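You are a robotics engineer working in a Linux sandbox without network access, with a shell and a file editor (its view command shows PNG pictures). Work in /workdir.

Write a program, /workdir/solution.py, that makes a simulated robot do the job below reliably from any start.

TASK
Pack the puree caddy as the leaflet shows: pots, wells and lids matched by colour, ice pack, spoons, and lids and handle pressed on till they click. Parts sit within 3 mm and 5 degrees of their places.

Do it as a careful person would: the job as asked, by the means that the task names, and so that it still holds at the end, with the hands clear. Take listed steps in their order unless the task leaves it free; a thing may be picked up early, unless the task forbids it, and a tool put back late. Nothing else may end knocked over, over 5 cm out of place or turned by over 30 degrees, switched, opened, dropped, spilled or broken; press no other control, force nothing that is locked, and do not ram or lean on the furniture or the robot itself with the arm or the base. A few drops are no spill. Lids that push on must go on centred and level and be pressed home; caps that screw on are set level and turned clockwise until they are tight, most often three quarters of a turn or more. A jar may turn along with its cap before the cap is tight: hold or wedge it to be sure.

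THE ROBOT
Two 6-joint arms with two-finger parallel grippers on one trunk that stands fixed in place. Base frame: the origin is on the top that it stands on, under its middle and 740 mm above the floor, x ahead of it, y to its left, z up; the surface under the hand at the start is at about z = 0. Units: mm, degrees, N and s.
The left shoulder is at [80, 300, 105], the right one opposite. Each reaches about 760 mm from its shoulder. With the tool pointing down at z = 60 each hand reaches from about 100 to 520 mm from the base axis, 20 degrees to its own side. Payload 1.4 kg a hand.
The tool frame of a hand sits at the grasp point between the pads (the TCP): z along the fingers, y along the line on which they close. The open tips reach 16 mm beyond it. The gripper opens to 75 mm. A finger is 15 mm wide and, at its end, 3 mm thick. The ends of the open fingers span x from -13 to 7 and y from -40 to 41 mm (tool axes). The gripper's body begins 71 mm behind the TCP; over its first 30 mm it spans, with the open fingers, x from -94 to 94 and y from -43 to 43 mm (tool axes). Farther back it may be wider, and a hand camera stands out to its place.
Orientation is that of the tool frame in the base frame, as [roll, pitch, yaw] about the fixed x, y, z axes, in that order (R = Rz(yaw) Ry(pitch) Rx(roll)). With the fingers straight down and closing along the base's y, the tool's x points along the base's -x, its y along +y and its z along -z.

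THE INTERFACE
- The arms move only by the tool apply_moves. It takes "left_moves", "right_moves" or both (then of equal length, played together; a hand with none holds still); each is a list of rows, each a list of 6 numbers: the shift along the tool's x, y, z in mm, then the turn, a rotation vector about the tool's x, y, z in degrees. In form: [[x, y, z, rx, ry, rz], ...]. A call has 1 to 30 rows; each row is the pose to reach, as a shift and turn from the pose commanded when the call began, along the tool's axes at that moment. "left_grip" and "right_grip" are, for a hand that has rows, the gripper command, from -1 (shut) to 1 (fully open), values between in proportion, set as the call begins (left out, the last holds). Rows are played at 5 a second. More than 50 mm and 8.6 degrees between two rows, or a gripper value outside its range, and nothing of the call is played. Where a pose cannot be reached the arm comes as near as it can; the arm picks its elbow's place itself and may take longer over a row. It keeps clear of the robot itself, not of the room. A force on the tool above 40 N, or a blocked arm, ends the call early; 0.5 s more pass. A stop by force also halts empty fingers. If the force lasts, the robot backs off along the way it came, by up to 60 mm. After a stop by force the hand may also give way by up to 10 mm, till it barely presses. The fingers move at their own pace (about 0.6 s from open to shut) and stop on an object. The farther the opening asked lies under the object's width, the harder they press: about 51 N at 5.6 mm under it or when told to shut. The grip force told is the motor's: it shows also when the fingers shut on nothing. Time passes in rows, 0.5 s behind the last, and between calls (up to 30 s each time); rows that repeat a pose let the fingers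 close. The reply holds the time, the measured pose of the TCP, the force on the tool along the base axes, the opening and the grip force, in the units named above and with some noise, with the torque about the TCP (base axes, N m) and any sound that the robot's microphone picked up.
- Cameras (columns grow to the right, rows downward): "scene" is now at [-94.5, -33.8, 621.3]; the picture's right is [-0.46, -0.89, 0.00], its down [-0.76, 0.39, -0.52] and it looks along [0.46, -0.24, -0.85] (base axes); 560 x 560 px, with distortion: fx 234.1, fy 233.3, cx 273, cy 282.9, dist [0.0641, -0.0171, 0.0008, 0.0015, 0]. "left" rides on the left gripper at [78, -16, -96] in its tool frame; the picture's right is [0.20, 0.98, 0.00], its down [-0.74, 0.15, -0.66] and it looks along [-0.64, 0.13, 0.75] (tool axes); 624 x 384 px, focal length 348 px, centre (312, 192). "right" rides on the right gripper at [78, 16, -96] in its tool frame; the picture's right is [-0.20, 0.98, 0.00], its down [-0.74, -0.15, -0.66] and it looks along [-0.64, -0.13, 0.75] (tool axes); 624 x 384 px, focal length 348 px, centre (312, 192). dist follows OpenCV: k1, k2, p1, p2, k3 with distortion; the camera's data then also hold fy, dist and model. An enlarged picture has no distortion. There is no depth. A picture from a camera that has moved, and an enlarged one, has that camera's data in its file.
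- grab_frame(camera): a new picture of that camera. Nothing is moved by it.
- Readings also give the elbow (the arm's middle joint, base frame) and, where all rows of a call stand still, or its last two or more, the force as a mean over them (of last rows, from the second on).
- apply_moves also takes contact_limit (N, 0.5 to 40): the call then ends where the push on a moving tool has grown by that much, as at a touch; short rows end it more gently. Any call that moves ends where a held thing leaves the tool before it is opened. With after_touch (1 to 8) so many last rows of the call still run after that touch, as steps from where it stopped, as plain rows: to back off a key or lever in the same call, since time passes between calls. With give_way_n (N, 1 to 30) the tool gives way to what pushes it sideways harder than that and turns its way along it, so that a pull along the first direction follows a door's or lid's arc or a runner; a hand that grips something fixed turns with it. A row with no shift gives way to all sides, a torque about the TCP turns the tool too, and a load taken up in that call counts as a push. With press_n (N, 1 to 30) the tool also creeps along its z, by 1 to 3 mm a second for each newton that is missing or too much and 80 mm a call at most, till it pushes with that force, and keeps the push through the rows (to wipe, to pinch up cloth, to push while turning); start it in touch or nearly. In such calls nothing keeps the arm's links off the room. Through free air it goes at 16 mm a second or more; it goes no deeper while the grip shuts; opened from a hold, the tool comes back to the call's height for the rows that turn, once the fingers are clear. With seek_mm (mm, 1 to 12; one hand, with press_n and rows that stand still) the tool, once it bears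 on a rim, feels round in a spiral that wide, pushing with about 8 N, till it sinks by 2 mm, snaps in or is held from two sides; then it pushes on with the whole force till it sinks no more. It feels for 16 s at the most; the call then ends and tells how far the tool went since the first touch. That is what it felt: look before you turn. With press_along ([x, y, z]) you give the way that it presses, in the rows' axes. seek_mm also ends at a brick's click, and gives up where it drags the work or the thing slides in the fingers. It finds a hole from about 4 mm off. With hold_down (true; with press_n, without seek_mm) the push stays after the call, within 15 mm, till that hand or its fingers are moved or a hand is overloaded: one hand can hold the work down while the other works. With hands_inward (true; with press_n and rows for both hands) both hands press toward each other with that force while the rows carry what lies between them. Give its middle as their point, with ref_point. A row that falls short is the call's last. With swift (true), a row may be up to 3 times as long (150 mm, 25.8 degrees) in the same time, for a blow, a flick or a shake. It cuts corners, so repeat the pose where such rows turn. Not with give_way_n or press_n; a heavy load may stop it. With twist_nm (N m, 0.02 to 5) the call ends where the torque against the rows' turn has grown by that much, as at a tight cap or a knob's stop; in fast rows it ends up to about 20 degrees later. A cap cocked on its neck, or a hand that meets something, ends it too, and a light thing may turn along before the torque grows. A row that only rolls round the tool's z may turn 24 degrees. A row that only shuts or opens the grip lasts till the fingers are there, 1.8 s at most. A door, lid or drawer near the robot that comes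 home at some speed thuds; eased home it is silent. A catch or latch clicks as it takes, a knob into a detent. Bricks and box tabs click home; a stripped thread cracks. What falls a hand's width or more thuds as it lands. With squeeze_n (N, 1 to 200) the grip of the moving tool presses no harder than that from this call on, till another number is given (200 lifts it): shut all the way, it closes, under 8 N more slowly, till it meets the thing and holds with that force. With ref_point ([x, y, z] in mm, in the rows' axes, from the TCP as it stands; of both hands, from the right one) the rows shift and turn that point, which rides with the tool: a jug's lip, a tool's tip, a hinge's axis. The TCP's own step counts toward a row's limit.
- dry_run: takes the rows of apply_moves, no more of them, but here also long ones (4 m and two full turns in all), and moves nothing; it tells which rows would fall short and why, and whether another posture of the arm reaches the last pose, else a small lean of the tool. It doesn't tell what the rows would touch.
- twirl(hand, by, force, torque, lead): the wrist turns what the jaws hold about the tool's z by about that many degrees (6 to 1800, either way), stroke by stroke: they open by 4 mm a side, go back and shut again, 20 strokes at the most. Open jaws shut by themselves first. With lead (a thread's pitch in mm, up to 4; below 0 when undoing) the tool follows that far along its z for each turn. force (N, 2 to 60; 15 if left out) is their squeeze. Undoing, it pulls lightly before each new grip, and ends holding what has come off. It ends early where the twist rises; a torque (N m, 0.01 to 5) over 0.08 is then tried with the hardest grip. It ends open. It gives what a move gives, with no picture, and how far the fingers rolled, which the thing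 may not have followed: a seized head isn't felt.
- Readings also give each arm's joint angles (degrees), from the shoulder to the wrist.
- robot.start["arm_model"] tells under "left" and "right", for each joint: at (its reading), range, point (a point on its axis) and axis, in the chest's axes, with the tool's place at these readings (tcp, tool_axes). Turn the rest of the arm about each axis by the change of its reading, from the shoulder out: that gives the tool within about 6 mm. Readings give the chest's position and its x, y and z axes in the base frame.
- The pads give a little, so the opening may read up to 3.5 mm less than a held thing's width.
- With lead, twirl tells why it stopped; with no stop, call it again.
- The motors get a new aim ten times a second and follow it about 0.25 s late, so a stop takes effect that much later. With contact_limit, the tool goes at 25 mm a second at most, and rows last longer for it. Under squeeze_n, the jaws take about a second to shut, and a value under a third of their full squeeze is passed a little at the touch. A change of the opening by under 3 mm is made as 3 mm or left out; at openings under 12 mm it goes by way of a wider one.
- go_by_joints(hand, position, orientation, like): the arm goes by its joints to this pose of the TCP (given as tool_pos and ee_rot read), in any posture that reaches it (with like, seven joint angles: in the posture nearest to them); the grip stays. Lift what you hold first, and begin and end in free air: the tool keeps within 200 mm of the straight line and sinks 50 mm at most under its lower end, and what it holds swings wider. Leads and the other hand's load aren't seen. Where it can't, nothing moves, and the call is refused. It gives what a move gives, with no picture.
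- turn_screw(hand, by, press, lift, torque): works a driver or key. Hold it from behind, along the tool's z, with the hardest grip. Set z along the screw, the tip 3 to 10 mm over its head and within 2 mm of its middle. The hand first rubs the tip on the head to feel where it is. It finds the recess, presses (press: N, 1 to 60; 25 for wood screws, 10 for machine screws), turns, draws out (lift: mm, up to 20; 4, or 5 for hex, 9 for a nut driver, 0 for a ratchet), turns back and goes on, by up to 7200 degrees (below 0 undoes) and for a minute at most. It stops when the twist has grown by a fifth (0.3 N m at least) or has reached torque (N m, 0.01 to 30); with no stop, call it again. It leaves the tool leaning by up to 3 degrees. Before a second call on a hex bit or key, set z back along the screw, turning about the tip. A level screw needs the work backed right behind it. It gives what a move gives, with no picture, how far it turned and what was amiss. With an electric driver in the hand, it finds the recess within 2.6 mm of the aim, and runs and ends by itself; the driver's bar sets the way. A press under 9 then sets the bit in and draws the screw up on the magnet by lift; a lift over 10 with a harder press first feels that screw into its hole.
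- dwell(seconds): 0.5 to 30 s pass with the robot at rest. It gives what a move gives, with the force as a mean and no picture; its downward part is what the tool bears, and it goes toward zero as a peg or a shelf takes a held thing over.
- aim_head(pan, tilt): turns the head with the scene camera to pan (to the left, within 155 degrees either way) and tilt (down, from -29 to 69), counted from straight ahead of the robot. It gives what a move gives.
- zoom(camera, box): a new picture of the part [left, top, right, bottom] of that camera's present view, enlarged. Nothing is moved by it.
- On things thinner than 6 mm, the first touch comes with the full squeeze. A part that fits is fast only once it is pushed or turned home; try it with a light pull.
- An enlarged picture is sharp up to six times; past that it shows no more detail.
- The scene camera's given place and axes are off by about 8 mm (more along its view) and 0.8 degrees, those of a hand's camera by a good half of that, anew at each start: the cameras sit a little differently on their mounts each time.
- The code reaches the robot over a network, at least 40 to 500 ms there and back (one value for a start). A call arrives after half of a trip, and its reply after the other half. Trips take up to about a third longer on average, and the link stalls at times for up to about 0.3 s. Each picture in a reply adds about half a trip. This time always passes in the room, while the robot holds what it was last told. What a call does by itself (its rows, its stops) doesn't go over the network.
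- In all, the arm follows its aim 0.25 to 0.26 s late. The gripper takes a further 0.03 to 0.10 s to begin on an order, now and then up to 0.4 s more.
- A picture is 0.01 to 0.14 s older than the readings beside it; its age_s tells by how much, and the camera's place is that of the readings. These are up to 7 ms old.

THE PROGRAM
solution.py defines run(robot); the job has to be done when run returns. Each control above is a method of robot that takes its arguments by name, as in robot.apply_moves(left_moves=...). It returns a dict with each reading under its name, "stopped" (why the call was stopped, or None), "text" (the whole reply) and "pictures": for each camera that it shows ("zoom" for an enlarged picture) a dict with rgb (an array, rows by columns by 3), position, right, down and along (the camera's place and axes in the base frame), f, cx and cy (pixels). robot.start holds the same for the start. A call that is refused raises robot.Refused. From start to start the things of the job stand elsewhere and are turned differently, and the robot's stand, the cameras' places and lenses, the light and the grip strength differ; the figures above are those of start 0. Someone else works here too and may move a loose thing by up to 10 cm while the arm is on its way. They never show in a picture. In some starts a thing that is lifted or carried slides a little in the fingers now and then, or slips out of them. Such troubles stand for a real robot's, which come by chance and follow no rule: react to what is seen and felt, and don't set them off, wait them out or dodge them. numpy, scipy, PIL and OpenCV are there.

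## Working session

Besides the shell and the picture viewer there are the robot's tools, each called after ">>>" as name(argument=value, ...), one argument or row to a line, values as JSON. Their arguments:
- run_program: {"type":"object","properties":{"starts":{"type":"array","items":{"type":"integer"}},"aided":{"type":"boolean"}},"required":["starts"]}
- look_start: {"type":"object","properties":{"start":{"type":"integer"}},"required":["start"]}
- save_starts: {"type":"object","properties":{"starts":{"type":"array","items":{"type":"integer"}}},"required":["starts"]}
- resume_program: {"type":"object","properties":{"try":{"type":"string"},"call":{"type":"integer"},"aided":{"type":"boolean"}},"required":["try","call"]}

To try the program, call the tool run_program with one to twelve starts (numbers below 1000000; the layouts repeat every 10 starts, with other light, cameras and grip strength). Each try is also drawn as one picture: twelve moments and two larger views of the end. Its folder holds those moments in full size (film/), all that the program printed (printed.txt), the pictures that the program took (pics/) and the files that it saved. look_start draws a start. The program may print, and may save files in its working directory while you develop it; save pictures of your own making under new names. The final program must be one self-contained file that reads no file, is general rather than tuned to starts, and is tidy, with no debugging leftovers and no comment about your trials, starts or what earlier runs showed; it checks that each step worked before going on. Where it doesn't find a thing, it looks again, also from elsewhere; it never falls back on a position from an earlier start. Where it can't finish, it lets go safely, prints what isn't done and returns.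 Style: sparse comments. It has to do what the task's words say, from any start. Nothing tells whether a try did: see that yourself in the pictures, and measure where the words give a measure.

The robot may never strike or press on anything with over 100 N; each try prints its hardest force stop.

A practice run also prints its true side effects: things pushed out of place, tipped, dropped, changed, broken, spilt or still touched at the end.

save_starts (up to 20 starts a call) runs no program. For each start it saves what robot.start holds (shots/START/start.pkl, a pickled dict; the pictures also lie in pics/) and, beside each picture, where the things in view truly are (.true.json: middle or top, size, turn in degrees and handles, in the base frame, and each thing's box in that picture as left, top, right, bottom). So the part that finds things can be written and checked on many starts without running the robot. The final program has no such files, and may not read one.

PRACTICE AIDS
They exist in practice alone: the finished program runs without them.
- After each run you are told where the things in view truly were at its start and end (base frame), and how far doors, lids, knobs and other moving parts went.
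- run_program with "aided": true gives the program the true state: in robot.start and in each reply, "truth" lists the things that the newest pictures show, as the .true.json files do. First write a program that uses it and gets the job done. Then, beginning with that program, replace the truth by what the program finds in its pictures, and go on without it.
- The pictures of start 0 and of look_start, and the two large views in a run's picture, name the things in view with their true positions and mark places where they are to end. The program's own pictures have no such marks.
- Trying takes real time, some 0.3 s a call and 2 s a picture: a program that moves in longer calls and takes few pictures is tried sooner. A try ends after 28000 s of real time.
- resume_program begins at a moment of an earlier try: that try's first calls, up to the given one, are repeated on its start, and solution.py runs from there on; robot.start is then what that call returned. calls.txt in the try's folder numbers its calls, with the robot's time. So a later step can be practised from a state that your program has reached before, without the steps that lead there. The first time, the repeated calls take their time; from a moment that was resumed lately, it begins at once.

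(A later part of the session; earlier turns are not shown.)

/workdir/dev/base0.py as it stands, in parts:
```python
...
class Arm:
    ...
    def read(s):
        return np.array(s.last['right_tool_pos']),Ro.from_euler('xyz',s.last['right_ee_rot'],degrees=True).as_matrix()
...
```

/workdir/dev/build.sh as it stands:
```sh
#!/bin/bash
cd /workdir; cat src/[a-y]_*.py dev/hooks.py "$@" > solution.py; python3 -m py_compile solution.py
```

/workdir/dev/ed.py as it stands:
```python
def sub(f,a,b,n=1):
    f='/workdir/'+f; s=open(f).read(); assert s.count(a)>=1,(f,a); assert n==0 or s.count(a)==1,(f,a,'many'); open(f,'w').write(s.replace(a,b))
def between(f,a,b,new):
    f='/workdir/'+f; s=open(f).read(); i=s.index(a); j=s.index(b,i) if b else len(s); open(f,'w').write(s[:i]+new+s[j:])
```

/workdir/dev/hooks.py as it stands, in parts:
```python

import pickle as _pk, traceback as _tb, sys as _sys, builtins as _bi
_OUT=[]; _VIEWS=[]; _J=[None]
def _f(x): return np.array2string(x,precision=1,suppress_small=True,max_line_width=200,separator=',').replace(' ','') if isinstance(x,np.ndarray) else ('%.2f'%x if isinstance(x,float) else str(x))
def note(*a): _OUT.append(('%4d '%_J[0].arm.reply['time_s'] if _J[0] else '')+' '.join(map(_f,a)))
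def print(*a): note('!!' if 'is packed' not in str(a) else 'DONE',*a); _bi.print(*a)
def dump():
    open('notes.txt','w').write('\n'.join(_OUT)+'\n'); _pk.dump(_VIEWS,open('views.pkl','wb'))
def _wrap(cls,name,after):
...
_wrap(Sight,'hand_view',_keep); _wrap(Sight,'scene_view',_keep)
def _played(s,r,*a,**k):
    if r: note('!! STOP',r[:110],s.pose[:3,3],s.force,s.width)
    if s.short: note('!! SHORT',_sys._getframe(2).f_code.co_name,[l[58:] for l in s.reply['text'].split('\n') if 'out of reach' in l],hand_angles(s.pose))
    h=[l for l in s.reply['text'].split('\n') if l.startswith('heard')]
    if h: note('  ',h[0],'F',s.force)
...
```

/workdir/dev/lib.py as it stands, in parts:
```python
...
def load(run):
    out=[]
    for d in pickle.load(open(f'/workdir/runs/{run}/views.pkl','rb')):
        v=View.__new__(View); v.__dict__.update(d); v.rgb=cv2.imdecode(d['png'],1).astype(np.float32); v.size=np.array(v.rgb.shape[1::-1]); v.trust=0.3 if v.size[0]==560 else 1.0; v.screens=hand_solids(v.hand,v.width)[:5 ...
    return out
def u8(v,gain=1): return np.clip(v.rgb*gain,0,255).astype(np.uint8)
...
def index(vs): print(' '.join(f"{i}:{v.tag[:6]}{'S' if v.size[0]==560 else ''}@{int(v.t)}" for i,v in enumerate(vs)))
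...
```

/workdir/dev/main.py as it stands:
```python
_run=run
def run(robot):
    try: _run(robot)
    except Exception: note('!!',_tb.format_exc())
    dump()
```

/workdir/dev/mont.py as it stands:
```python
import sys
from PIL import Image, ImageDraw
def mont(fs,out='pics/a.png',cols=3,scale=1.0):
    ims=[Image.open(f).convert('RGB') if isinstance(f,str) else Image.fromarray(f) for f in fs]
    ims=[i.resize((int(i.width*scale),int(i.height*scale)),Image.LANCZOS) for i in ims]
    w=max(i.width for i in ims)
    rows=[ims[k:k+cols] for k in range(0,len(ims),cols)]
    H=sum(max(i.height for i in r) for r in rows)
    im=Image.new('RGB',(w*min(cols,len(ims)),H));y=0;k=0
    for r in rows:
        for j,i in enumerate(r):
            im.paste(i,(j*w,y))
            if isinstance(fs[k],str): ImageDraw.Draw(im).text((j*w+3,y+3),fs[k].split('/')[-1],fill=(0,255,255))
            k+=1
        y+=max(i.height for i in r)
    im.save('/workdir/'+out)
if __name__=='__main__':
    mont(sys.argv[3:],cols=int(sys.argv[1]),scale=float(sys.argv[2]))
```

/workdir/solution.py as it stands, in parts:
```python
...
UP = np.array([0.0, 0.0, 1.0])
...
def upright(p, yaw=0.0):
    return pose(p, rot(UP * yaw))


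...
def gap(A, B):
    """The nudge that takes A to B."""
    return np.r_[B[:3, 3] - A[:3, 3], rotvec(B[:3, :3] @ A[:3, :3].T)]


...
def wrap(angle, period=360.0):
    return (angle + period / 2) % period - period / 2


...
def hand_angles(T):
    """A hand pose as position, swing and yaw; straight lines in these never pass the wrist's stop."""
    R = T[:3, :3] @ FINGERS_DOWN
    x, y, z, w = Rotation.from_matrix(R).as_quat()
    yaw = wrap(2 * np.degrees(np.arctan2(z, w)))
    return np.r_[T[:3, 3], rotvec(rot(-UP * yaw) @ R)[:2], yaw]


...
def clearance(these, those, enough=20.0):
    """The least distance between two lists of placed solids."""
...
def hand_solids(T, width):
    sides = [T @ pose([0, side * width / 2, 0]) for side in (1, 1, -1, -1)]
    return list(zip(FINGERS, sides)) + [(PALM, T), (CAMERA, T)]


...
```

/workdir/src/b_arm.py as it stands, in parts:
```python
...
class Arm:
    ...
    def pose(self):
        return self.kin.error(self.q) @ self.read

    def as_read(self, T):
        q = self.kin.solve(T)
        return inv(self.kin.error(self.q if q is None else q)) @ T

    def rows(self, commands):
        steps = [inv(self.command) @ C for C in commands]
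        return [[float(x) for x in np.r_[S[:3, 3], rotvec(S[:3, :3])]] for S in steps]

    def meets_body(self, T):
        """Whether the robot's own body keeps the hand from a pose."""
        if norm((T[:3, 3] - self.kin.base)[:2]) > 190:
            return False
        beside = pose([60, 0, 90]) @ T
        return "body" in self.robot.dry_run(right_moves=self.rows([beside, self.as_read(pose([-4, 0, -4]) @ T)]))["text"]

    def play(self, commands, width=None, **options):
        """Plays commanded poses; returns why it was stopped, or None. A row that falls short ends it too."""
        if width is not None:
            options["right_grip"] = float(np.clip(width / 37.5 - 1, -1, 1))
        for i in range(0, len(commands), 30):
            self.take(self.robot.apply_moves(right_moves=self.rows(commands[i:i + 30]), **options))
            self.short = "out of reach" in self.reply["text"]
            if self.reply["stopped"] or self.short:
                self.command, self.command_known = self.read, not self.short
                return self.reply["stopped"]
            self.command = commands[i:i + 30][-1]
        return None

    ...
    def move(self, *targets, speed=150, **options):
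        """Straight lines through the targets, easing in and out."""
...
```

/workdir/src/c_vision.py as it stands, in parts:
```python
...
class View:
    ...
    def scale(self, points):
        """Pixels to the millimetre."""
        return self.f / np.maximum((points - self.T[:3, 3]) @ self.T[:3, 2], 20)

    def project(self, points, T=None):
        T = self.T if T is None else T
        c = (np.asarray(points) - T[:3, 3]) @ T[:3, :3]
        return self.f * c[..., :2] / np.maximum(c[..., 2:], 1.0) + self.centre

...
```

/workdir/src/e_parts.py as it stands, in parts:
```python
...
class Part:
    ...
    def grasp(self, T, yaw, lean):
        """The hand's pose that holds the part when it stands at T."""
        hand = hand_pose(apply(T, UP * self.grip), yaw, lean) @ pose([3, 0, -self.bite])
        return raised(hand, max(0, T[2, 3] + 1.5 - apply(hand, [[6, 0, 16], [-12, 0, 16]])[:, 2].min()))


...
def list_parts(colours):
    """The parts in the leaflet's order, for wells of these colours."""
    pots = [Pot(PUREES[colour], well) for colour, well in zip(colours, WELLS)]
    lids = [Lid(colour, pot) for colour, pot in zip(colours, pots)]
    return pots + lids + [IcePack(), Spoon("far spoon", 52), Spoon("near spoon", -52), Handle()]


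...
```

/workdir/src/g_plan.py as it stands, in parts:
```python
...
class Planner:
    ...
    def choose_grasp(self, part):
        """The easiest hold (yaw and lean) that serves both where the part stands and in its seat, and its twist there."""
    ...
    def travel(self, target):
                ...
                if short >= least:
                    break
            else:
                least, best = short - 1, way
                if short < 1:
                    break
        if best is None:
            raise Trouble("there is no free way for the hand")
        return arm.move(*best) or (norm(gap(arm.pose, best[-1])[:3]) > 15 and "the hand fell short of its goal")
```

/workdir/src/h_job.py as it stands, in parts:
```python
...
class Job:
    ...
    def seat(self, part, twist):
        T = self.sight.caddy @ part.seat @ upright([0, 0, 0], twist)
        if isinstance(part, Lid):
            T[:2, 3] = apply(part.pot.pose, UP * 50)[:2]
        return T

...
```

```bash
cd /workdir/dev && cat > t.py <<'E'
from ed import *
between('src/b_arm.py','    def meets_body','    def play','''    def meets_body(self, T):
        """Whether the robot's own body keeps the hand from a pose, or from pressing down there."""
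        out = (T[:3, 3] - self.kin.base) * [1, 1, 0]
        if norm(out) > 230:
            return False
        way = [self.as_read(pose(out / norm(out) * x + UP * z) @ T) for x, z in ((60, 90), (-10, -16))]
        return "body" in self.robot.dry_run(right_moves=self.rows(way))["text"]

''')
sub('src/g_plan.py','''        return arm.move(*best) or (norm(gap(arm.pose, best[-1])[:3]) > 15 and "the hand fell short of its goal")''','''        stop = arm.move(*best)
        if not stop and norm(gap(arm.pose, best[-1])[:3]) > 15:
            stop, arm.command_known = "the hand missed its goal", False
        return stop
''')
E
python3 t.py; tail -c 200 ../src/g_plan.py | cat -A | tail -4; cat > probe.py <<'E'
import glob,json
def run(robot):
    j=Job(robot); S=j.sight; out=[]
    n=[0]; mb=j.arm.meets_body
    def counted(T):
        r=mb(T); n[0]+=r; return r
    j.arm.meets_body=counted
    for s,cx,cy,yaw in ((0,284,-241,-91),(4,250,-242,-89),(3,250,-226,-88),(1,250,-262,-96),(2,250,-300,-84)):
        th=[]
        for f in glob.glob(f'/workdir/shots/{s}/pics/*.true.json'): th+=json.load(open(f))['things']
        def get(n): 
            o=[]
            for t in th:
                if t['name']==n and t['centre'] not in [x['centre'] for x in o]: o.append(t)
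            return [upright(t['centre'][:2]+[t['foot_top_z'][0]],t['yaw']) for t in sorted(o,key=lambda t:t['centre'][1])]
        S.caddy=upright([cx,cy,30],yaw); S.parts=list_parts(('orange','green','purple','yellow'))
        for p in S.parts:
            m=p.name.replace(' pot',' puree pot').replace(' lid',' pot lid').replace('handle','caddy handle')
            p.pose=get('feeding spoon')[p.name=='near spoon'] if 'spoon' in m else get(m)[0]
        S.rack.pose=S.parts[-1].pose; line=f'{cx},{cy}: '
        for p in S.parts:
            n[0]=0
            try:
                side,tw=j.plan.choose_grasp(p)
                T=S.caddy@p.seat@upright([0,0,0],tw)@inv(p.pose)@p.grasp(p.pose,*side)
                line+='%s %d/%d>%d t%d b%d; '%(p.name[:3]+p.name[-1],wrap(side[0]),side[1],hand_angles(T)[5],tw*(not isinstance(p,Lid)),n[0])
            except Trouble as e: line+=p.name+' FAIL b%d; '%n[0]
            p.pose=S.caddy@p.seat
        print(line)
E
cd ..; cat src/[a-y]_*.py dev/probe.py > solution.py
```

```text
        if not stop and norm(gap(arm.pose, best[-1])[:3]) > 15:$
            stop, arm.command_known = "the hand missed its goal", False$
        return stop$
$
```

>>> resume_program(
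  try="025_start200",
  call=0,
)

```text
refused: call: 1 to 369 in that try
```

```bash
cd /workdir && python3 - <<'E'
s=open('dev/probe.py').read()
s=s.replace("def run(robot):\n","""import pickle
def run(robot):
    st=pickle.load(open('/workdir/shots/0/start.pkl','rb'))
    a=robot.apply_moves(right_moves=[[0,0,0,0,0,0]]*2); st.update({k:v for k,v in a.items() if k!='pictures'}); robot.start=st
""")
open('dev/probe.py','w').write(s)
E
cat src/[a-y]_*.py dev/probe.py > solution.py
```

```text
(no output)
```

>>> resume_program(
  try="025_start200",
  call=1,
)

```text
start 200: the program ran to its end; ended at 48 s after 38 calls; force stops 0; side effects: none; picture: runs/028_start200/film.png
truly, at the start (base frame, mm): puree caddy middle [284.0, -241.0, 15.0], turned -91.0 degrees; carrot puree pot middle [318.0, 69.0, 39.0], turned -112.0 degrees; pea puree pot middle [238.0, -32.0, 39.0], turned -92.0 degrees; plum puree pot middle [323.0, -27.0, 39.0], turned -72.0 degrees; banana puree pot middle [233.0, 64.0, 39.0], turned -52.0 degrees; ice pack middle [420.0, 26.0, 35.0], turned -87.0 degrees; feeding spoon middle [395.0, -440.0, 71.0], turned -90.0 degrees; feeding spoon middle [395.0, -520.0, 71.0], turned -90.0 degrees; orange pot lid middle [240.0, -528.0, 15.0], turned -90.0 degrees; green pot lid middle [325.0, -432.0, 15.0], turned -90.0 degrees; purple pot lid middle [240.0, -432.0, 15.0], turned -90.0 degrees; yellow pot lid middle [325.0, -528.0, 15.0], turned -90.0 degrees; caddy handle middle [437.0, -480.0, 70.0], turned -90.0 degrees; right caddy parts board middle [325.0, -480.0, 17.0], turned -90.0 degrees; small laundry bin middle [305.0, -735.0, 38.0], turned -90.0 degrees; orange t-shirt middle [317.0, -742.0, 33.0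], its own corners (two of the hem, then the upper outer ends) [[262.0, -773.0, 6.0], [273.0, -707.0, 6.0], [298.0, -658.0, 8.0], [345.0, -766.0, 5.0]], the middle of its top edge [317.0, -680.0, 31.0], 21% lying open
truly, at the end (base frame, mm): puree caddy middle [284.0, -241.0, 15.0], turned -91.0 degrees; carrot puree pot middle [318.0, 69.0, 39.0], turned -112.0 degrees; pea puree pot middle [238.0, -32.0, 39.0], turned -92.0 degrees; plum puree pot middle [323.0, -27.0, 39.0], turned -72.0 degrees; banana puree pot middle [233.0, 64.0, 39.0], turned -52.0 degrees; ice pack middle [420.0, 26.0, 35.0], turned -87.0 degrees; feeding spoon middle [395.0, -440.0, 71.0], turned -90.0 degrees; feeding spoon middle [395.0, -520.0, 71.0], turned -90.0 degrees; orange pot lid middle [240.0, -528.0, 15.0], turned -90.0 degrees; green pot lid middle [325.0, -432.0, 15.0], turned -90.0 degrees; purple pot lid middle [240.0, -432.0, 15.0], turned -90.0 degrees; yellow pot lid middle [325.0, -528.0, 15.0], turned -90.0 degrees; caddy handle middle [437.0, -480.0, 70.0], turned -90.0 degrees; right caddy parts board middle [325.0, -480.0, 17.0], turned -90.0 degrees; small laundry bin middle [305.0, -735.0, 38.0], turned -90.0 degrees; orange t-shirt middle [317.0, -742.0, 33.0], its own corners (two of the hem, then the upper outer ends) [[262.0, -773.0, 6.0], [273.0, -707.0, 6.0], [298.0, -658.0, 8.0], [345.0, -766.0, 5.0]], the middle of its top edge [317.0, -680.0, 31.0], 21% lying open
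284,-241: cart 28/10>49 t0 b0; peat 18/0>19 t0 b0; plut 48/0>29 t0 b0; bant 38/0>-1 t0 b0; orad -20/5>19 t0 b0; gred -10/25>9 t0 b0; purd -40/0>39 t0 b0; yeld 0/25>-21 t0 b0; icek 93/25>89 t0 b0; farn -90/20>-91 t0 b0; nean -90/15>-91 t0 b0; hane 90/-10>89 t0 b0; 
250,-242: cart 21/5>41 t0 b0; peat 21/0>21 t0 b0; plut 51/0>31 t0 b0; bant 21/0>-19 t0 b0; orad -9/0>11 t0 b0; gred -9/25>11 t0 b0; purd -39/0>41 t0 b0; yeld 1/25>-19 t0 b0; icek 96/25>91 t0 b0; farn -89/20>-89 t0 b0; nean -89/15>-89 t0 b0; hane 91/-10>91 t0 b0; 
250,-226: cart 30/10>52 t0 b0; peat 20/0>22 t0 b0; plut 50/0>32 t0 b0; bant 20/0>-18 t0 b0; orad -7/0>12 t0 b0; gred -7/25>12 t0 b0; purd -37/0>42 t0 b0; yeld 3/25>-18 t0 b0; icek 95/25>92 t0 b0; farn -87/15>-88 t0 b0; nean -87/15>-88 t0 b0; hane 93/-10>92 t0 b0; 
250,-262: cart 28/10>44 t0 b0; peat 18/0>14 t0 b0; plut 48/0>24 t0 b0; bant 18/0>-26 t0 b0; orad -20/5>14 t0 b0; gred -130/5>3 t0 b0; purd -50/0>44 t0 b0; yeld 0/25>-26 t0 b0; icek 93/25>84 t0 b0; farn -90/20>-96 t0 b0; nean -90/15>-96 t0 b0; hane 90/-10>84 t0 b0; 
250,-300: cart -35/0>-4 t0 b0; peat 15/0>26 t0 b0; plut 65/0>56 t0 b0; bant 55/0>26 t0 b1; orad -15/0>16 t0 b0; gred -95/5>-4 t0 b0; purple lid FAIL b0; yeld 5/25>-44 t0 b0; icek 90/25>96 t0 b0; farn -95/20>-84 t0 b0; nean -95/25>-84 t0 b0; hane 85/-15>96 t0 b0;
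```

```bash
cd /workdir && cat > dev/probe2.py <<'E'
import pickle
def run(robot):
    st=pickle.load(open('/workdir/shots/0/start.pkl','rb'))
    a=robot.apply_moves(right_moves=[[0,0,0,0,0,0]]*2); st.update({k:v for k,v in a.items() if k!='pictures'}); robot.start=st
    j=Job(robot); arm=j.arm; lid=list_parts(('orange','green','purple','yellow'))[7]
    for x in (233,215,200):
      for lean in (25,10):
        line=f'x {x} lean {lean}: '
        for yaw in range(-80,81,20):
            T=lid.grasp(upright([x,-282,49]),yaw,lean)
            out=(T[:3,3]-arm.kin.base)*[1,1,0]; res=''
            for d in ((0,0),(-10,-16)):
                way=[arm.as_read(pose(out/norm(out)*a+UP*z)@T) for a,z in ((60,90),d)]
                t=robot.dry_run(right_moves=arm.rows(way))['text']
                res+='.' if 'every row' in t else ('B' if 'body' in t else '?')
                if res[-1]=='?' and not globals().get('S'): globals()['S']=t
            line+='%d:%s/%.0f '%(yaw,res,clearance(hand_solids(T,70),FURNITURE,60))
        print(line)
    print(globals().get('S'))
E
cat src/[a-y]_*.py dev/probe2.py > solution.py
```

```text
(no output)
```

>>> resume_program(
  try="025_start200",
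  call=1,
)

```text
start 200: the program ran to its end; ended at 21 s after 109 calls; force stops 0; side effects: none; picture: runs/029_start200/film.png
truly, at the start (base frame, mm): puree caddy middle [284.0, -241.0, 15.0], turned -91.0 degrees; carrot puree pot middle [318.0, 69.0, 39.0], turned -112.0 degrees; pea puree pot middle [238.0, -32.0, 39.0], turned -92.0 degrees; plum puree pot middle [323.0, -27.0, 39.0], turned -72.0 degrees; banana puree pot middle [233.0, 64.0, 39.0], turned -52.0 degrees; ice pack middle [420.0, 26.0, 35.0], turned -87.0 degrees; feeding spoon middle [395.0, -440.0, 71.0], turned -90.0 degrees; feeding spoon middle [395.0, -520.0, 71.0], turned -90.0 degrees; orange pot lid middle [240.0, -528.0, 15.0], turned -90.0 degrees; green pot lid middle [325.0, -432.0, 15.0], turned -90.0 degrees; purple pot lid middle [240.0, -432.0, 15.0], turned -90.0 degrees; yellow pot lid middle [325.0, -528.0, 15.0], turned -90.0 degrees; caddy handle middle [437.0, -480.0, 70.0], turned -90.0 degrees; right caddy parts board middle [325.0, -480.0, 17.0], turned -90.0 degrees; small laundry bin middle [305.0, -735.0, 38.0], turned -90.0 degrees; orange t-shirt middle [317.0, -742.0, 33.0], its own corners (two of the hem, then the upper outer ends) [[262.0, -773.0, 6.0], [273.0, -707.0, 6.0], [298.0, -658.0, 8.0], [345.0, -766.0, 5.0]], the middle of its top edge [317.0, -680.0, 31.0], 21% lying open
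truly, at the end (base frame, mm): puree caddy middle [284.0, -241.0, 15.0], turned -91.0 degrees; carrot puree pot middle [318.0, 69.0, 39.0], turned -112.0 degrees; pea puree pot middle [238.0, -32.0, 39.0], turned -92.0 degrees; plum puree pot middle [323.0, -27.0, 39.0], turned -72.0 degrees; banana puree pot middle [233.0, 64.0, 39.0], turned -52.0 degrees; ice pack middle [420.0, 26.0, 35.0], turned -87.0 degrees; feeding spoon middle [395.0, -440.0, 71.0], turned -90.0 degrees; feeding spoon middle [395.0, -520.0, 71.0], turned -90.0 degrees; orange pot lid middle [240.0, -528.0, 15.0], turned -90.0 degrees; green pot lid middle [325.0, -432.0, 15.0], turned -90.0 degrees; purple pot lid middle [240.0, -432.0, 15.0], turned -90.0 degrees; yellow pot lid middle [325.0, -528.0, 15.0], turned -90.0 degrees; caddy handle middle [437.0, -480.0, 70.0], turned -90.0 degrees; right caddy parts board middle [325.0, -480.0, 17.0], turned -90.0 degrees; small laundry bin middle [305.0, -735.0, 38.0], turned -90.0 degrees; orange t-shirt middle [317.0, -742.0, 33.0], its own corners (two of the hem, then the upper outer ends) [[262.0, -773.0, 6.0], [273.0, -707.0, 6.0], [298.0, -658.0, 8.0], [345.0, -766.0, 5.0]], the middle of its top edge [317.0, -680.0, 31.0], 21% lying open
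x 233 lean 25: -80:../60 -60:../55 -40:../51 -20:../27 0:BB/0 20:BB/0 40:../17 60:../52 80:../60 
x 233 lean 10: -80:../60 -60:../60 -40:../60 -20:../33 0:../3 20:.B/0 40:../20 60:../60 80:../60 
x 215 lean 25: -80:../48 -60:../38 -40:../34 -20:../21 0:BB/0 20:BB/0 40:.B/5 60:../35 80:../42 
x 215 lean 10: -80:../48 -60:../44 -40:../52 -20:../23 0:.B/0 20:BB/0 40:../5 60:../45 80:../44 
x 200 lean 25: -80:??/34 -60:.B/23 -40:.B/20 -20:../16 0:BB/0 20:BB/0 40:BB/0 60:.B/20 80:.B/27 
x 200 lean 10: -80:../34 -60:../29 -40:../37 -20:../16 0:BB/0 20:BB/0 40:.B/0 60:../32 80:../29 
right hand would fall short: row 1 (row 1: joint 4 at its end (1 is at the shoulder); short by 10.0 mm and 3.0 degrees; another posture of the arm reaches the last pose)
```

```bash
cd /workdir && python3 - <<'E'
s=open('dev/hooks.py').read()
s=s.replace("def _played(s,r,*a,**k):\n","_GAPS=[]\ndef _played(s,r,*a,**k):\n    _GAPS.append((s.reply['time_s'],_sys._getframe(2).f_code.co_name,gap(s.read,s.command),s.force,s.width))\n")
s=s.replace("_pk.dump(_VIEWS,open('views.pkl','wb'))","_pk.dump(_VIEWS,open('views.pkl','wb')); _pk.dump(_GAPS,open('gaps.pkl','wb'))")
open('dev/hooks.py','w').write(s)
E
dev/build.sh dev/main.py
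```

```text
(no output)
```

>>> run_program(
  starts=[200,213,217,214],
)

```text
start 200: the program ran to its end; ended at 343 s after 343 calls; force stops 0; side effects: none; picture: runs/030_start200/film.png
truly, at the start (base frame, mm): puree caddy middle [284.0, -241.0, 15.0], turned -91.0 degrees; carrot puree pot middle [318.0, 69.0, 39.0], turned -112.0 degrees; pea puree pot middle [238.0, -32.0, 39.0], turned -92.0 degrees; plum puree pot middle [323.0, -27.0, 39.0], turned -72.0 degrees; banana puree pot middle [233.0, 64.0, 39.0], turned -52.0 degrees; ice pack middle [420.0, 26.0, 35.0], turned -87.0 degrees; feeding spoon middle [395.0, -440.0, 71.0], turned -90.0 degrees; feeding spoon middle [395.0, -520.0, 71.0], turned -90.0 degrees; orange pot lid middle [240.0, -528.0, 15.0], turned -90.0 degrees; green pot lid middle [325.0, -432.0, 15.0], turned -90.0 degrees; purple pot lid middle [240.0, -432.0, 15.0], turned -90.0 degrees; yellow pot lid middle [325.0, -528.0, 15.0], turned -90.0 degrees; caddy handle middle [437.0, -480.0, 70.0], turned -90.0 degrees; right caddy parts board middle [325.0, -480.0, 17.0], turned -90.0 degrees; small laundry bin middle [305.0, -735.0, 38.0], turned -90.0 degrees; orange t-shirt middle [317.0, -742.0, 33.0], its own corners (two of the hem, then the upper outer ends) [[262.0, -773.0, 6.0], [273.0, -707.0, 6.0], [298.0, -658.0, 8.0], [345.0, -766.0, 5.0]], the middle of its top edge [317.0, -680.0, 31.0], 21% lying open
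truly, at the end (base frame, mm): puree caddy middle [380.0, -238.0, 15.0], turned -93.0 degrees; carrot puree pot middle [432.0, -199.0, 31.0], turned -92.0 degrees; pea puree pot middle [427.0, -283.0, 31.0], turned -92.0 degrees; plum puree pot middle [325.0, -94.0, 32.0], turned -69.0 degrees; banana puree pot middle [233.0, 64.0, 39.0], turned -52.0 degrees; ice pack middle [420.0, 26.0, 35.0], turned -87.0 degrees; feeding spoon middle [395.0, -440.0, 71.0], turned -90.0 degrees; feeding spoon middle [395.0, -520.0, 71.0], turned -90.0 degrees; orange pot lid middle [240.0, -528.0, 15.0], turned -90.0 degrees; green pot lid middle [325.0, -432.0, 15.0], turned -90.0 degrees; purple pot lid middle [240.0, -432.0, 15.0], turned -90.0 degrees; yellow pot lid middle [325.0, -528.0, 15.0], turned -90.0 degrees; caddy handle middle [437.0, -480.0, 70.0], turned -90.0 degrees; right caddy parts board middle [325.0, -480.0, 17.0], turned -90.0 degrees; small laundry bin middle [305.0, -735.0, 38.0], turned -90.0 degrees; orange t-shirt middle [317.0, -742.0, 33.0], its own corners (two of the hem, then the upper outer ends) [[262.0, -773.0, 6.0], [273.0, -707.0, 6.0], [298.0, -658.0, 8.0], [345.0, -766.0, 5.0]], the middle of its top edge [317.0, -680.0, 31.0], 21% lying open
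Trying again: the plum pot slipped out of the fingers.
Trying again: the plum pot was not found.
Trying again: the plum pot was not found.
Trying again: the plum pot was not found.
Trying again: the plum pot was not found.
Trying again: the plum pot was not found.
Trying again: the plum pot was not found.
Stopped: the plum pot could not be packed.
Not packed: plum pot, banana pot, orange lid, green lid, purple lid, yellow lid, ice pack, far spoon, near spoon, handle.

start 213: the simulator could not run this start; take another

start 217: the simulator could not run this start; take another

start 214: the program ran to its end; ended at 591 s after 510 calls; force stops 0; side effects: none; picture: runs/030_start214/film.png
truly, at the start (base frame, mm): puree caddy middle [262.0, -242.0, 15.0], turned -89.0 degrees; carrot puree pot middle [315.0, 65.0, 39.0], turned -109.0 degrees; pea puree pot middle [240.0, -39.0, 39.0], turned -89.0 degrees; plum puree pot middle [325.0, -31.0, 39.0], turned -69.0 degrees; banana puree pot middle [230.0, 56.0, 39.0], turned -49.0 degrees; ice pack middle [419.0, 27.0, 35.0], turned -84.0 degrees; feeding spoon middle [392.0, -442.0, 71.0], turned -89.0 degrees; feeding spoon middle [393.0, -522.0, 71.0], turned -89.0 degrees; orange pot lid middle [238.0, -532.0, 15.0], turned -89.0 degrees; green pot lid middle [322.0, -435.0, 15.0], turned -89.0 degrees; purple pot lid middle [237.0, -436.0, 15.0], turned -89.0 degrees; yellow pot lid middle [323.0, -531.0, 15.0], turned -89.0 degrees; caddy handle middle [435.0, -481.0, 70.0], turned -89.0 degrees; right caddy parts board middle [323.0, -483.0, 17.0], turned -89.0 degrees; small laundry bin middle [305.0, -735.0, 38.0], turned -90.0 degrees; orange t-shirt middle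 [317.0, -742.0, 33.0], its own corners (two of the hem, then the upper outer ends) [[262.0, -773.0, 6.0], [273.0, -707.0, 6.0], [298.0, -658.0, 8.0], [345.0, -766.0, 5.0]], the middle of its top edge [317.0, -680.0, 31.0], 21% lying open
truly, at the end (base frame, mm): puree caddy middle [262.0, -243.0, 15.0], turned -89.0 degrees; carrot puree pot middle [311.0, -200.0, 31.0], turned -89.0 degrees; pea puree pot middle [312.0, -284.0, 31.0], turned -89.0 degrees; plum puree pot middle [212.0, -201.0, 31.0], turned -89.0 degrees; banana puree pot middle [212.0, -286.0, 31.0], turned -89.0 degrees; ice pack middle [262.0, -242.0, 37.0], turned -89.0 degrees; feeding spoon middle [211.0, -344.0, 66.0], turned -90.0 degrees; feeding spoon middle [315.0, -342.0, 66.0], turned -90.0 degrees; orange pot lid middle [311.0, -200.0, 55.0], turned -69.0 degrees; green pot lid middle [312.0, -284.0, 55.0], turned -89.0 degrees; purple pot lid middle [212.0, -201.0, 55.0], turned -48.0 degrees; yellow pot lid middle [212.0, -286.0, 55.0], turned -109.0 degrees; caddy handle middle [262.0, -243.0, 67.0], turned -89.0 degrees; right caddy parts board middle [323.0, -483.0, 17.0], turned -89.0 degrees; small laundry bin middle [305.0, -735.0, 38.0], turned -90.0 degrees; orange t-shirt middle [317.0, -742.0, 33.0], its own corners (two of the hem, then the upper outer ends) [[262.0, -773.0, 6.0], [273.0, -707.0, 6.0], [298.0, -658.0, 8.0], [345.0, -766.0, 5.0]], the middle of its top edge [317.0, -680.0, 31.0], 21% lying open
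The caddy is packed.
```

```bash
cd /workdir && cut -c1-220 runs/030_start200/notes.txt | grep -v survey | head -50; ls runs/030_start200/film; cd dev; python3 -c "
from lib import *
vs=load('030_start200'); index([v for v in vs][:110])"
```

```text
  15 !! cal [380.9,-239.,30.] -92.99 0 [-2.9,11.8]
  57 cal [373.5,-240.2,30.] -92.83 16 [-11.2,9.5]
  62 == carrot pot [310.6,66.4,13.9] -112.41 yaw 47 lean 5 twist 0
  79   measure_held [-1.,0.2,-1.2,-0.5,-0.6,0.]
  84   caddy_views [-0.,0.,0.,-0.2,-0.7,0.2,-0.2,-0.,-0.1]
  84   measure_held [1.2,-0.2,-1.,-0.6,0.1,0.]
 102   lower True [-0.4,-0.8,-0.3,-0.2,0.1,-0.] [3.2,1.1,8.6]
 107   caddy_views [-0.,-0.,0.,-0.1,0.9,-0.7,-0.1,0.,0.1]
 107   inspect [-0.4,0.,-0.3,-0.1,0.5,-0.] 0.89 170.00
 110 == pea pot [231.3,-34.4,13.8] -91.41 yaw 68 lean 0 twist 0
 124   measure_held [-1.,0.5,1.,0.1,-1.,-0.]
 131   caddy_views [-0.,0.,0.,-0.3,0.6,-0.2,0.,-0.,0.]
 131   measure_held [-0.3,0.6,-0.6,0.,0.8,0.]
 150   lower True [-0.1,0.7,-1.7,-0.1,0.2,0.1] [0.7,0.9,5.8]
 155   caddy_views [-0.,-0.,-0.,0.1,1.,-0.7,-0.1,-0.,0.1]
 155   inspect [-0.9,-1.,-0.2,-0.7,0.3,0.1] 0.98 188.00
 158 == plum pot [316.3,-29.5,13.2] -71.41 yaw 48 lean 0 twist 0
 176   measure_held [-0.2,0.4,0.4,-0.3,-0.5,-0.]
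 179 !! STOP stopped in row 8 (right hand): the held thing left the tool; the commanded pose is now the measured one [321.9,-189.9,104.5] [2.6,1.1,1.5] 20.40
 181 !! Trying again: the plum pot slipped out of the fingers.
 211 !! Trying again: the plum pot was not found.
 235 !! Trying again: the plum pot was not found.
 260 !! Trying again: the plum pot was not found.
 284 !! Trying again: the plum pot was not found.
 308 !! Trying again: the plum pot was not found.
 332 !! Trying again: the plum pot was not found.
 337 !! Stopped: the plum pot could not be packed.
 342 !! Not packed: plum pot, banana pot, orange lid, green lid, purple lid, yellow lid, ice pack, far spoon, near spoon, handle.
00_0s.png
01_24s.png
02_49s.png
03_68s.png
04_90s.png
05_108s.png
06_138s.png
07_163s.png
08_205s.png
09_241s.png
10_297s.png
11_343s.png
0:find_cS@0 1:find_cS@0 2:surveyS@0 3:surveyS@0 4:surveyS@0 5:sighti@12 6:track_S@12 7:sighti@15 8:track_S@15 9:track_S@15 10:sighti@18 11:track_S@18 12:sighti@20 13:sighti@24 14:track_S@24 15:sighti@26 16:sighti@28 17:sighti@31 18:track_S@31 19:sighti@34 20:sighti@37 21:sighti@39 22:sighti@42 23:track_S@42 24:sighti@45 25:sighti@48 26:sighti@51 27:sighti@53 28:sighti@55 29:sighti@57 30:track_S@57 31:surveyS@57 32:surveyS@57 33:surveyS@57 34:survey@57 35:check_@67 36:check_S@67 37:pick@72 38:pick@79 39:pickS@79 40:caddy_@84 41:track_S@84 42:caddy_@107 43:track_S@107 44:check_@114 45:check_S@114 46:pick@120 47:pick@124 48:pickS@124 49:caddy_@131 50:track_S@131 51:caddy_@155 52:track_S@155 53:check_@162 54:check_S@162 55:pick@171 56:pick@176 57:pickS@176 58:surveyS@186 59:surveyS@186 60:surveyS@186 61:survey@186 62:surveyS@190 63:surveyS@190 64:surveyS@190 65:survey@190 66:surveyS@193 67:surveyS@193 68:surveyS@193 69:survey@193 70:surveyS@199 71:surveyS@199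 72:surveyS@199 73:survey@199 74:surveyS@204 75:surveyS@204 76:surveyS@204 77:survey@204 78:surveyS@211 79:surveyS@211 80:surveyS@211 81:survey@211 82:surveyS@217 83:surveyS@217 84:surveyS@217 85:survey@217 86:surveyS@220 87:surveyS@220 88:surveyS@220 89:survey@220 90:surveyS@224 91:surveyS@224 92:surveyS@224 93:survey@224 94:surveyS@228 95:surveyS@228 96:surveyS@228 97:survey@228 98:surveyS@232 99:surveyS@232 100:surveyS@232 101:survey@232 102:surveyS@235 103:surveyS@235 104:surveyS@235 105:survey@235 106:surveyS@242 107:surveyS@242 108:surveyS@242 109:survey@242
```

View /workdir/runs/030_start200/film.png

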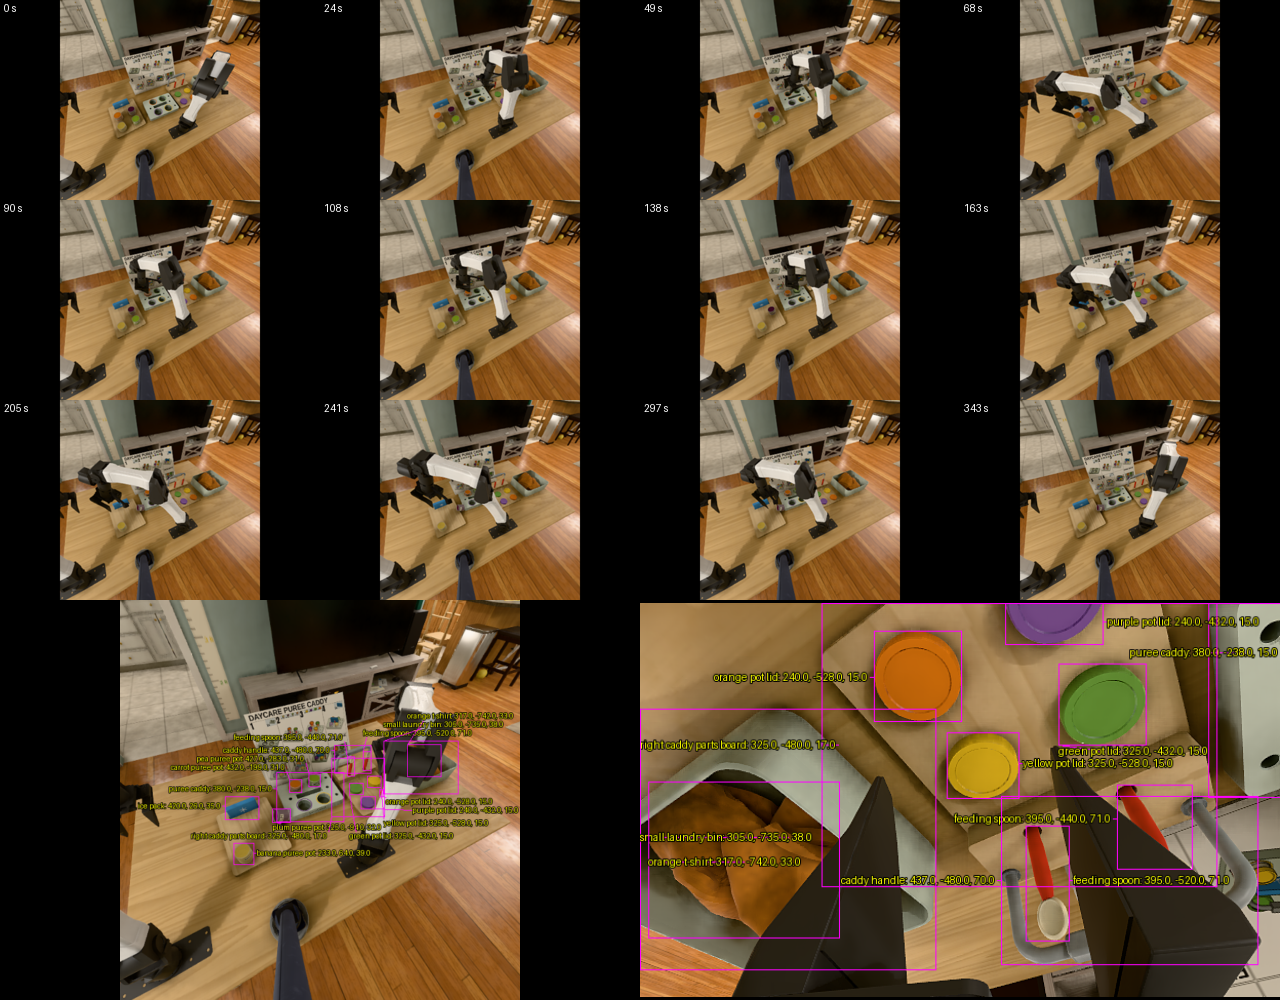

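```bash
cd /workdir/dev; cat > t.py <<'E'
from lib import *
vs=load('030_start200'); ims=[]
for i in range(58,82):
    v=vs[i]; uv=v.project(np.array([318,-96,32.]))
    if (uv>30).all() and (uv<v.size-30).all() and (v.size[0]!=560 or i in (59,63,67)):
        h=int(v.scale(np.array([318,-96,32.]))*75); im=np.pad(u8(v,1.3),((h,h),(h,h),(0,0))); x,y=(uv+h).astype(int)
        ims.append(cv2.resize(im[y-h:y+h,x-h:x+h],(330,330),interpolation=cv2.INTER_CUBIC)); print(i,v.T[:3,3])
mont(ims,'pics/a.png',4)
E
python3 t.py
```

```text
59 [-96.85 -33.69 635.92]
61 [ 236.02 -219.14  256.23]
63 [-96.85 -33.69 635.92]
67 [-96.85 -33.69 635.92]
69 [217.73 -66.97 235.64]
```

View /workdir/pics/a.png

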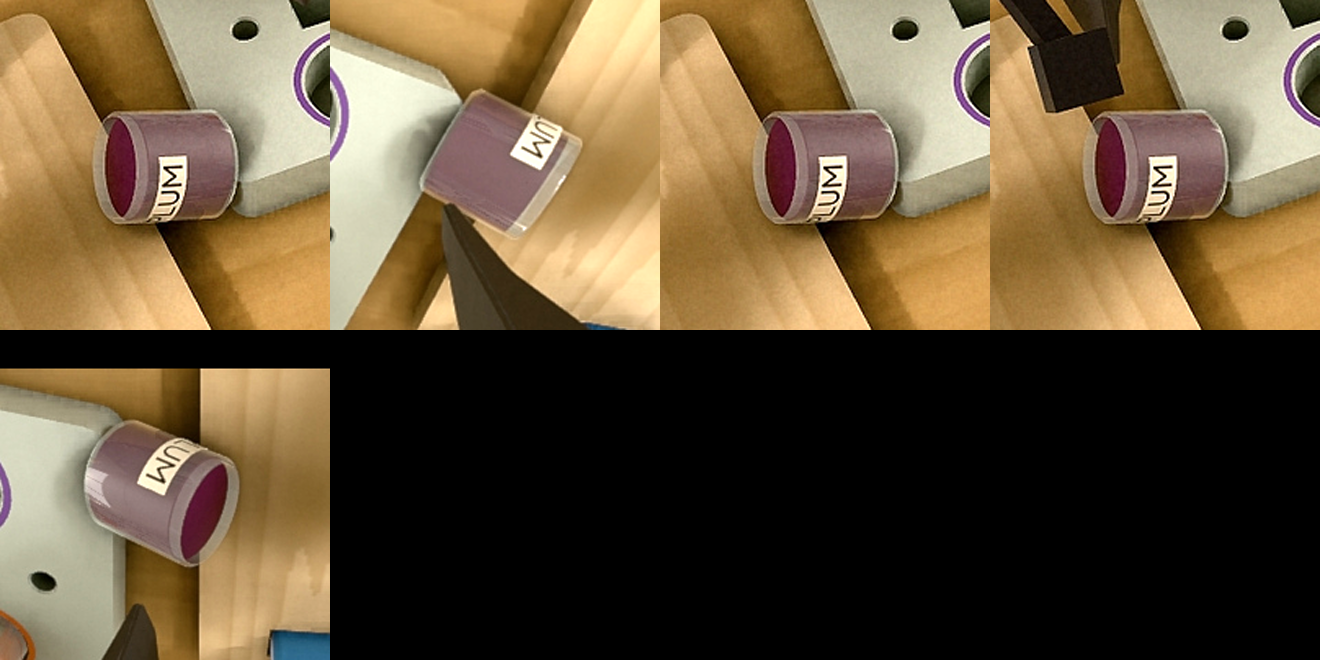

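```bash
cd /workdir && ls runs/*/notes.txt | wc -l; grep -l "== handle" runs/*/notes.txt | wc -l; grep -h "" /dev/null; grep -n "left the tool\|slipped" runs/*/notes.txt runs/*/printed.txt | cut -c1-200 | head -20; python3 - <<'E'
import glob,re
for f in sorted(glob.glob('/workdir/runs/0[23]*/notes.txt')):
    part=''
    for l in open(f):
        if ' == ' in l: part=l.split(' == ')[1].split(' [')[0]
        if 'measure_held' in l and '[' in l:
            v=[float(x) for x in re.findall(r'\[(.*?)\]',l)[0].split(',')]
            if max(map(abs,v))>6: print(f.split('/')[-2],part,l.strip()[:90])
E
python3 -c "
import json,glob
for t in json.load(open(glob.glob('/workdir/shots/0/pics/*scene.true.json')[0]))['things']:
    if 'board' in t['name'] or 'plum' in t['name'] or 'leaflet' in t['name']: print(t)"
```

```text
47
33
runs/012_start0/notes.txt:22: 239 !! STOP stopped in row 6 (right hand): the held thing left the tool; the commanded pose is now the measured one [252.7,-139.5,110.6] [0.5,-0.2,-0.1] 0.00
runs/012_start0/notes.txt:23: 241 !! the plum pot slipped out of the fingers
runs/013_start1/notes.txt:27: 209 !! STOP stopped in row 5 (right hand): the held thing left the tool; the commanded pose is now the measured one [216.6,-29.5,128.6] [0.3,0.5,0.] 23.50
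runs/013_start1/notes.txt:28: 210 !! the banana pot slipped out of the fingers
runs/014_start7/notes.txt:29: 284 !! STOP stopped in row 5 (right hand): the held thing left the tool; the commanded pose is now the measured one [217.9,-17.9,125.4] [0.6,2.9,0.4] 24.40
runs/014_start7/notes.txt:30: 286 !! the banana pot slipped out of the fingers
runs/024_start117/notes.txt:28: 223 !! STOP stopped in row 8 (right hand): the held thing left the tool; the commanded pose is now the measured one [222.3,-101.9,128.5] [0.6,-1.4,1.] 20.90
runs/024_start117/notes.txt:29: 225 !! Trying again: the banana pot slipped out of the fingers.
runs/030_start200/notes.txt:21: 179 !! STOP stopped in row 8 (right hand): the held thing left the tool; the commanded pose is now the measured one [321.9,-189.9,104.5] [2.6,1.1,1.5] 20.40
runs/030_start200/notes.txt:22: 181 !! Trying again: the plum pot slipped out of the fingers.
runs/012_start0/printed.txt:1:the plum pot slipped out of the fingers
runs/013_start1/printed.txt:1:the banana pot slipped out of the fingers
runs/014_start7/printed.txt:1:the banana pot slipped out of the fingers
runs/024_start117/printed.txt:1:Trying again: the banana pot slipped out of the fingers.
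runs/030_start200/printed.txt:1:Trying again: the plum pot slipped out of the fingers.
023_start21 yellow lid 359 !!measure_held [-2.8,1.4,6.2,-0.1,-2.6,0.]
023_start21 yellow lid 369 !!measure_held [2.3,-0.3,-6.1,-0.4,2.9,-0.]
023_start30 orange lid 261 !!measure_held [-0.6,-1.2,6.8,0.,-0.6,-0.]
024_start106 pea pot 166 !!measure_held [-0.1,0.6,-0.7,-0.,-0.5,26.]
024_start108 pea pot 233 !!measure_held [5.3,0.8,-1.9,0.5,-8.,0.9]
024_start108 pea pot 241 !!measure_held [-6.2,0.1,2.5,-0.9,7.8,-0.1]
024_start112 carrot pot 81 !!measure_held [-3.3,-1.1,3.2,-0.8,-2.1,-17.]
025_start205 ice pack 459 !!measure_held [1.9,-1.2,7.4,-1.9,0.4,1.3]
025_start209 ice pack 451 !!measure_held [5.5,-0.6,10.5,-0.1,0.1,0.]
{'name': 'plum puree pot', 'centre': [323.0, -27.0, 39.0], 'size': [50.0, 50.0, 50.0], 'yaw': -72.0, 'tilt': 0, 'foot_top_z': [14.0, 64.0], 'box': [198, 267, 219, 289]}
{'name': 'right caddy parts board', 'centre': [325.0, -480.0, 17.0], 'size': [200.0, 260.0, 33.0], 'yaw': -90.0, 'tilt': 0, 'foot_top_z': [0.0, 33.0], 'box': [293, 197, 364, 273]}
```

```bash
cd /workdir/dev; cat > t.py <<'E'
from lib import *
for run in ('030_start200','030_start214'):
    G=pickle.load(open(f'/workdir/runs/{run}/gaps.pkl','rb'))
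    by={}
    for t,n,g,F,w in G: by.setdefault(n,[]).append(np.r_[norm(g[:3]),norm(g[3:]),norm(F),g[:3]])
    for n,a in by.items():
        a=np.array(a); print(run,n,len(a),'median',np.median(a,0),'max',a[a[:,0].argmax()])
E
python3 t.py
```

```text
030_start200 move 67 median [ 1.92  0.66  4.4   0.37 -0.14 -0.21] max [ 3.88  0.33  2.27  1.77  2.09 -2.75]
030_start200 grip 21 median [ 1.63  0.39  2.86  0.28 -0.06  0.15] max [2.49 0.35 7.17 0.28 1.68 1.81]
030_start200 steer 44 median [ 2.3   0.47  2.58  1.28  0.16 -0.78] max [ 3.44  0.35  4.74  2.33  1.68 -1.89]
030_start200 reach_in 3 median [ 2.67  0.64  1.3   1.45  0.77 -2.11] max [ 2.79  0.64  2.03  1.69  0.09 -2.22]
030_start200 pick 3 median [ 1.47  0.53  5.2  -0.3  -0.74  0.97] max [ 2.75  0.68  2.47  0.4  -1.82  2.03]
030_start200 ease_off 2 median [ 1.96  0.39  4.49  1.51 -0.4  -1.1 ] max [ 2.21  0.43  4.13  1.98 -0.26 -0.95]
030_start200 check 1 median [ 0.44  0.14  0.56  0.3  -0.1   0.3 ] max [ 0.44  0.14  0.56  0.3  -0.1   0.3 ]
030_start214 move 71 median [ 2.26  0.69  2.72 -0.38 -0.37  0.31] max [ 4.13  0.71  2.88  3.3  -0.5   2.44]
030_start214 grip 36 median [ 1.88  0.41  1.91 -0.33  0.08  0.64] max [ 2.95  0.41  4.98 -2.41  1.55 -0.69]
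030_start214 reach_in 12 median [ 1.87  0.67  2.75 -0.03 -0.13 -0.47] max [ 2.84  0.49  2.72 -1.03  2.27 -1.35]
030_start214 steer 198 median [ 1.7   0.61  2.44  0.17  0.25 -0.03] max [ 4.68  1.28  2.64 -1.71  3.3   2.84]
030_start214 pick 12 median [ 2.89  0.54  4.43 -1.53  0.44  1.91] max [ 4.73  0.09  4.69 -1.79  0.25  4.37]
030_start214 ease_off 12 median [1.45 0.4  3.44 0.62 0.49 0.25] max [ 2.34  0.36  5.52  2.08 -0.72  0.78]
030_start214 press 13 median [ 3.6   0.57 14.52  1.13  1.35 -2.86] max [ 4.26  0.56 15.31  1.13  1.35 -3.88]
030_start214 lower 1 median [ 2.57  0.36 11.44  1.88 -0.52 -1.67] max [ 2.57  0.36 11.44  1.88 -0.52 -1.67]
```

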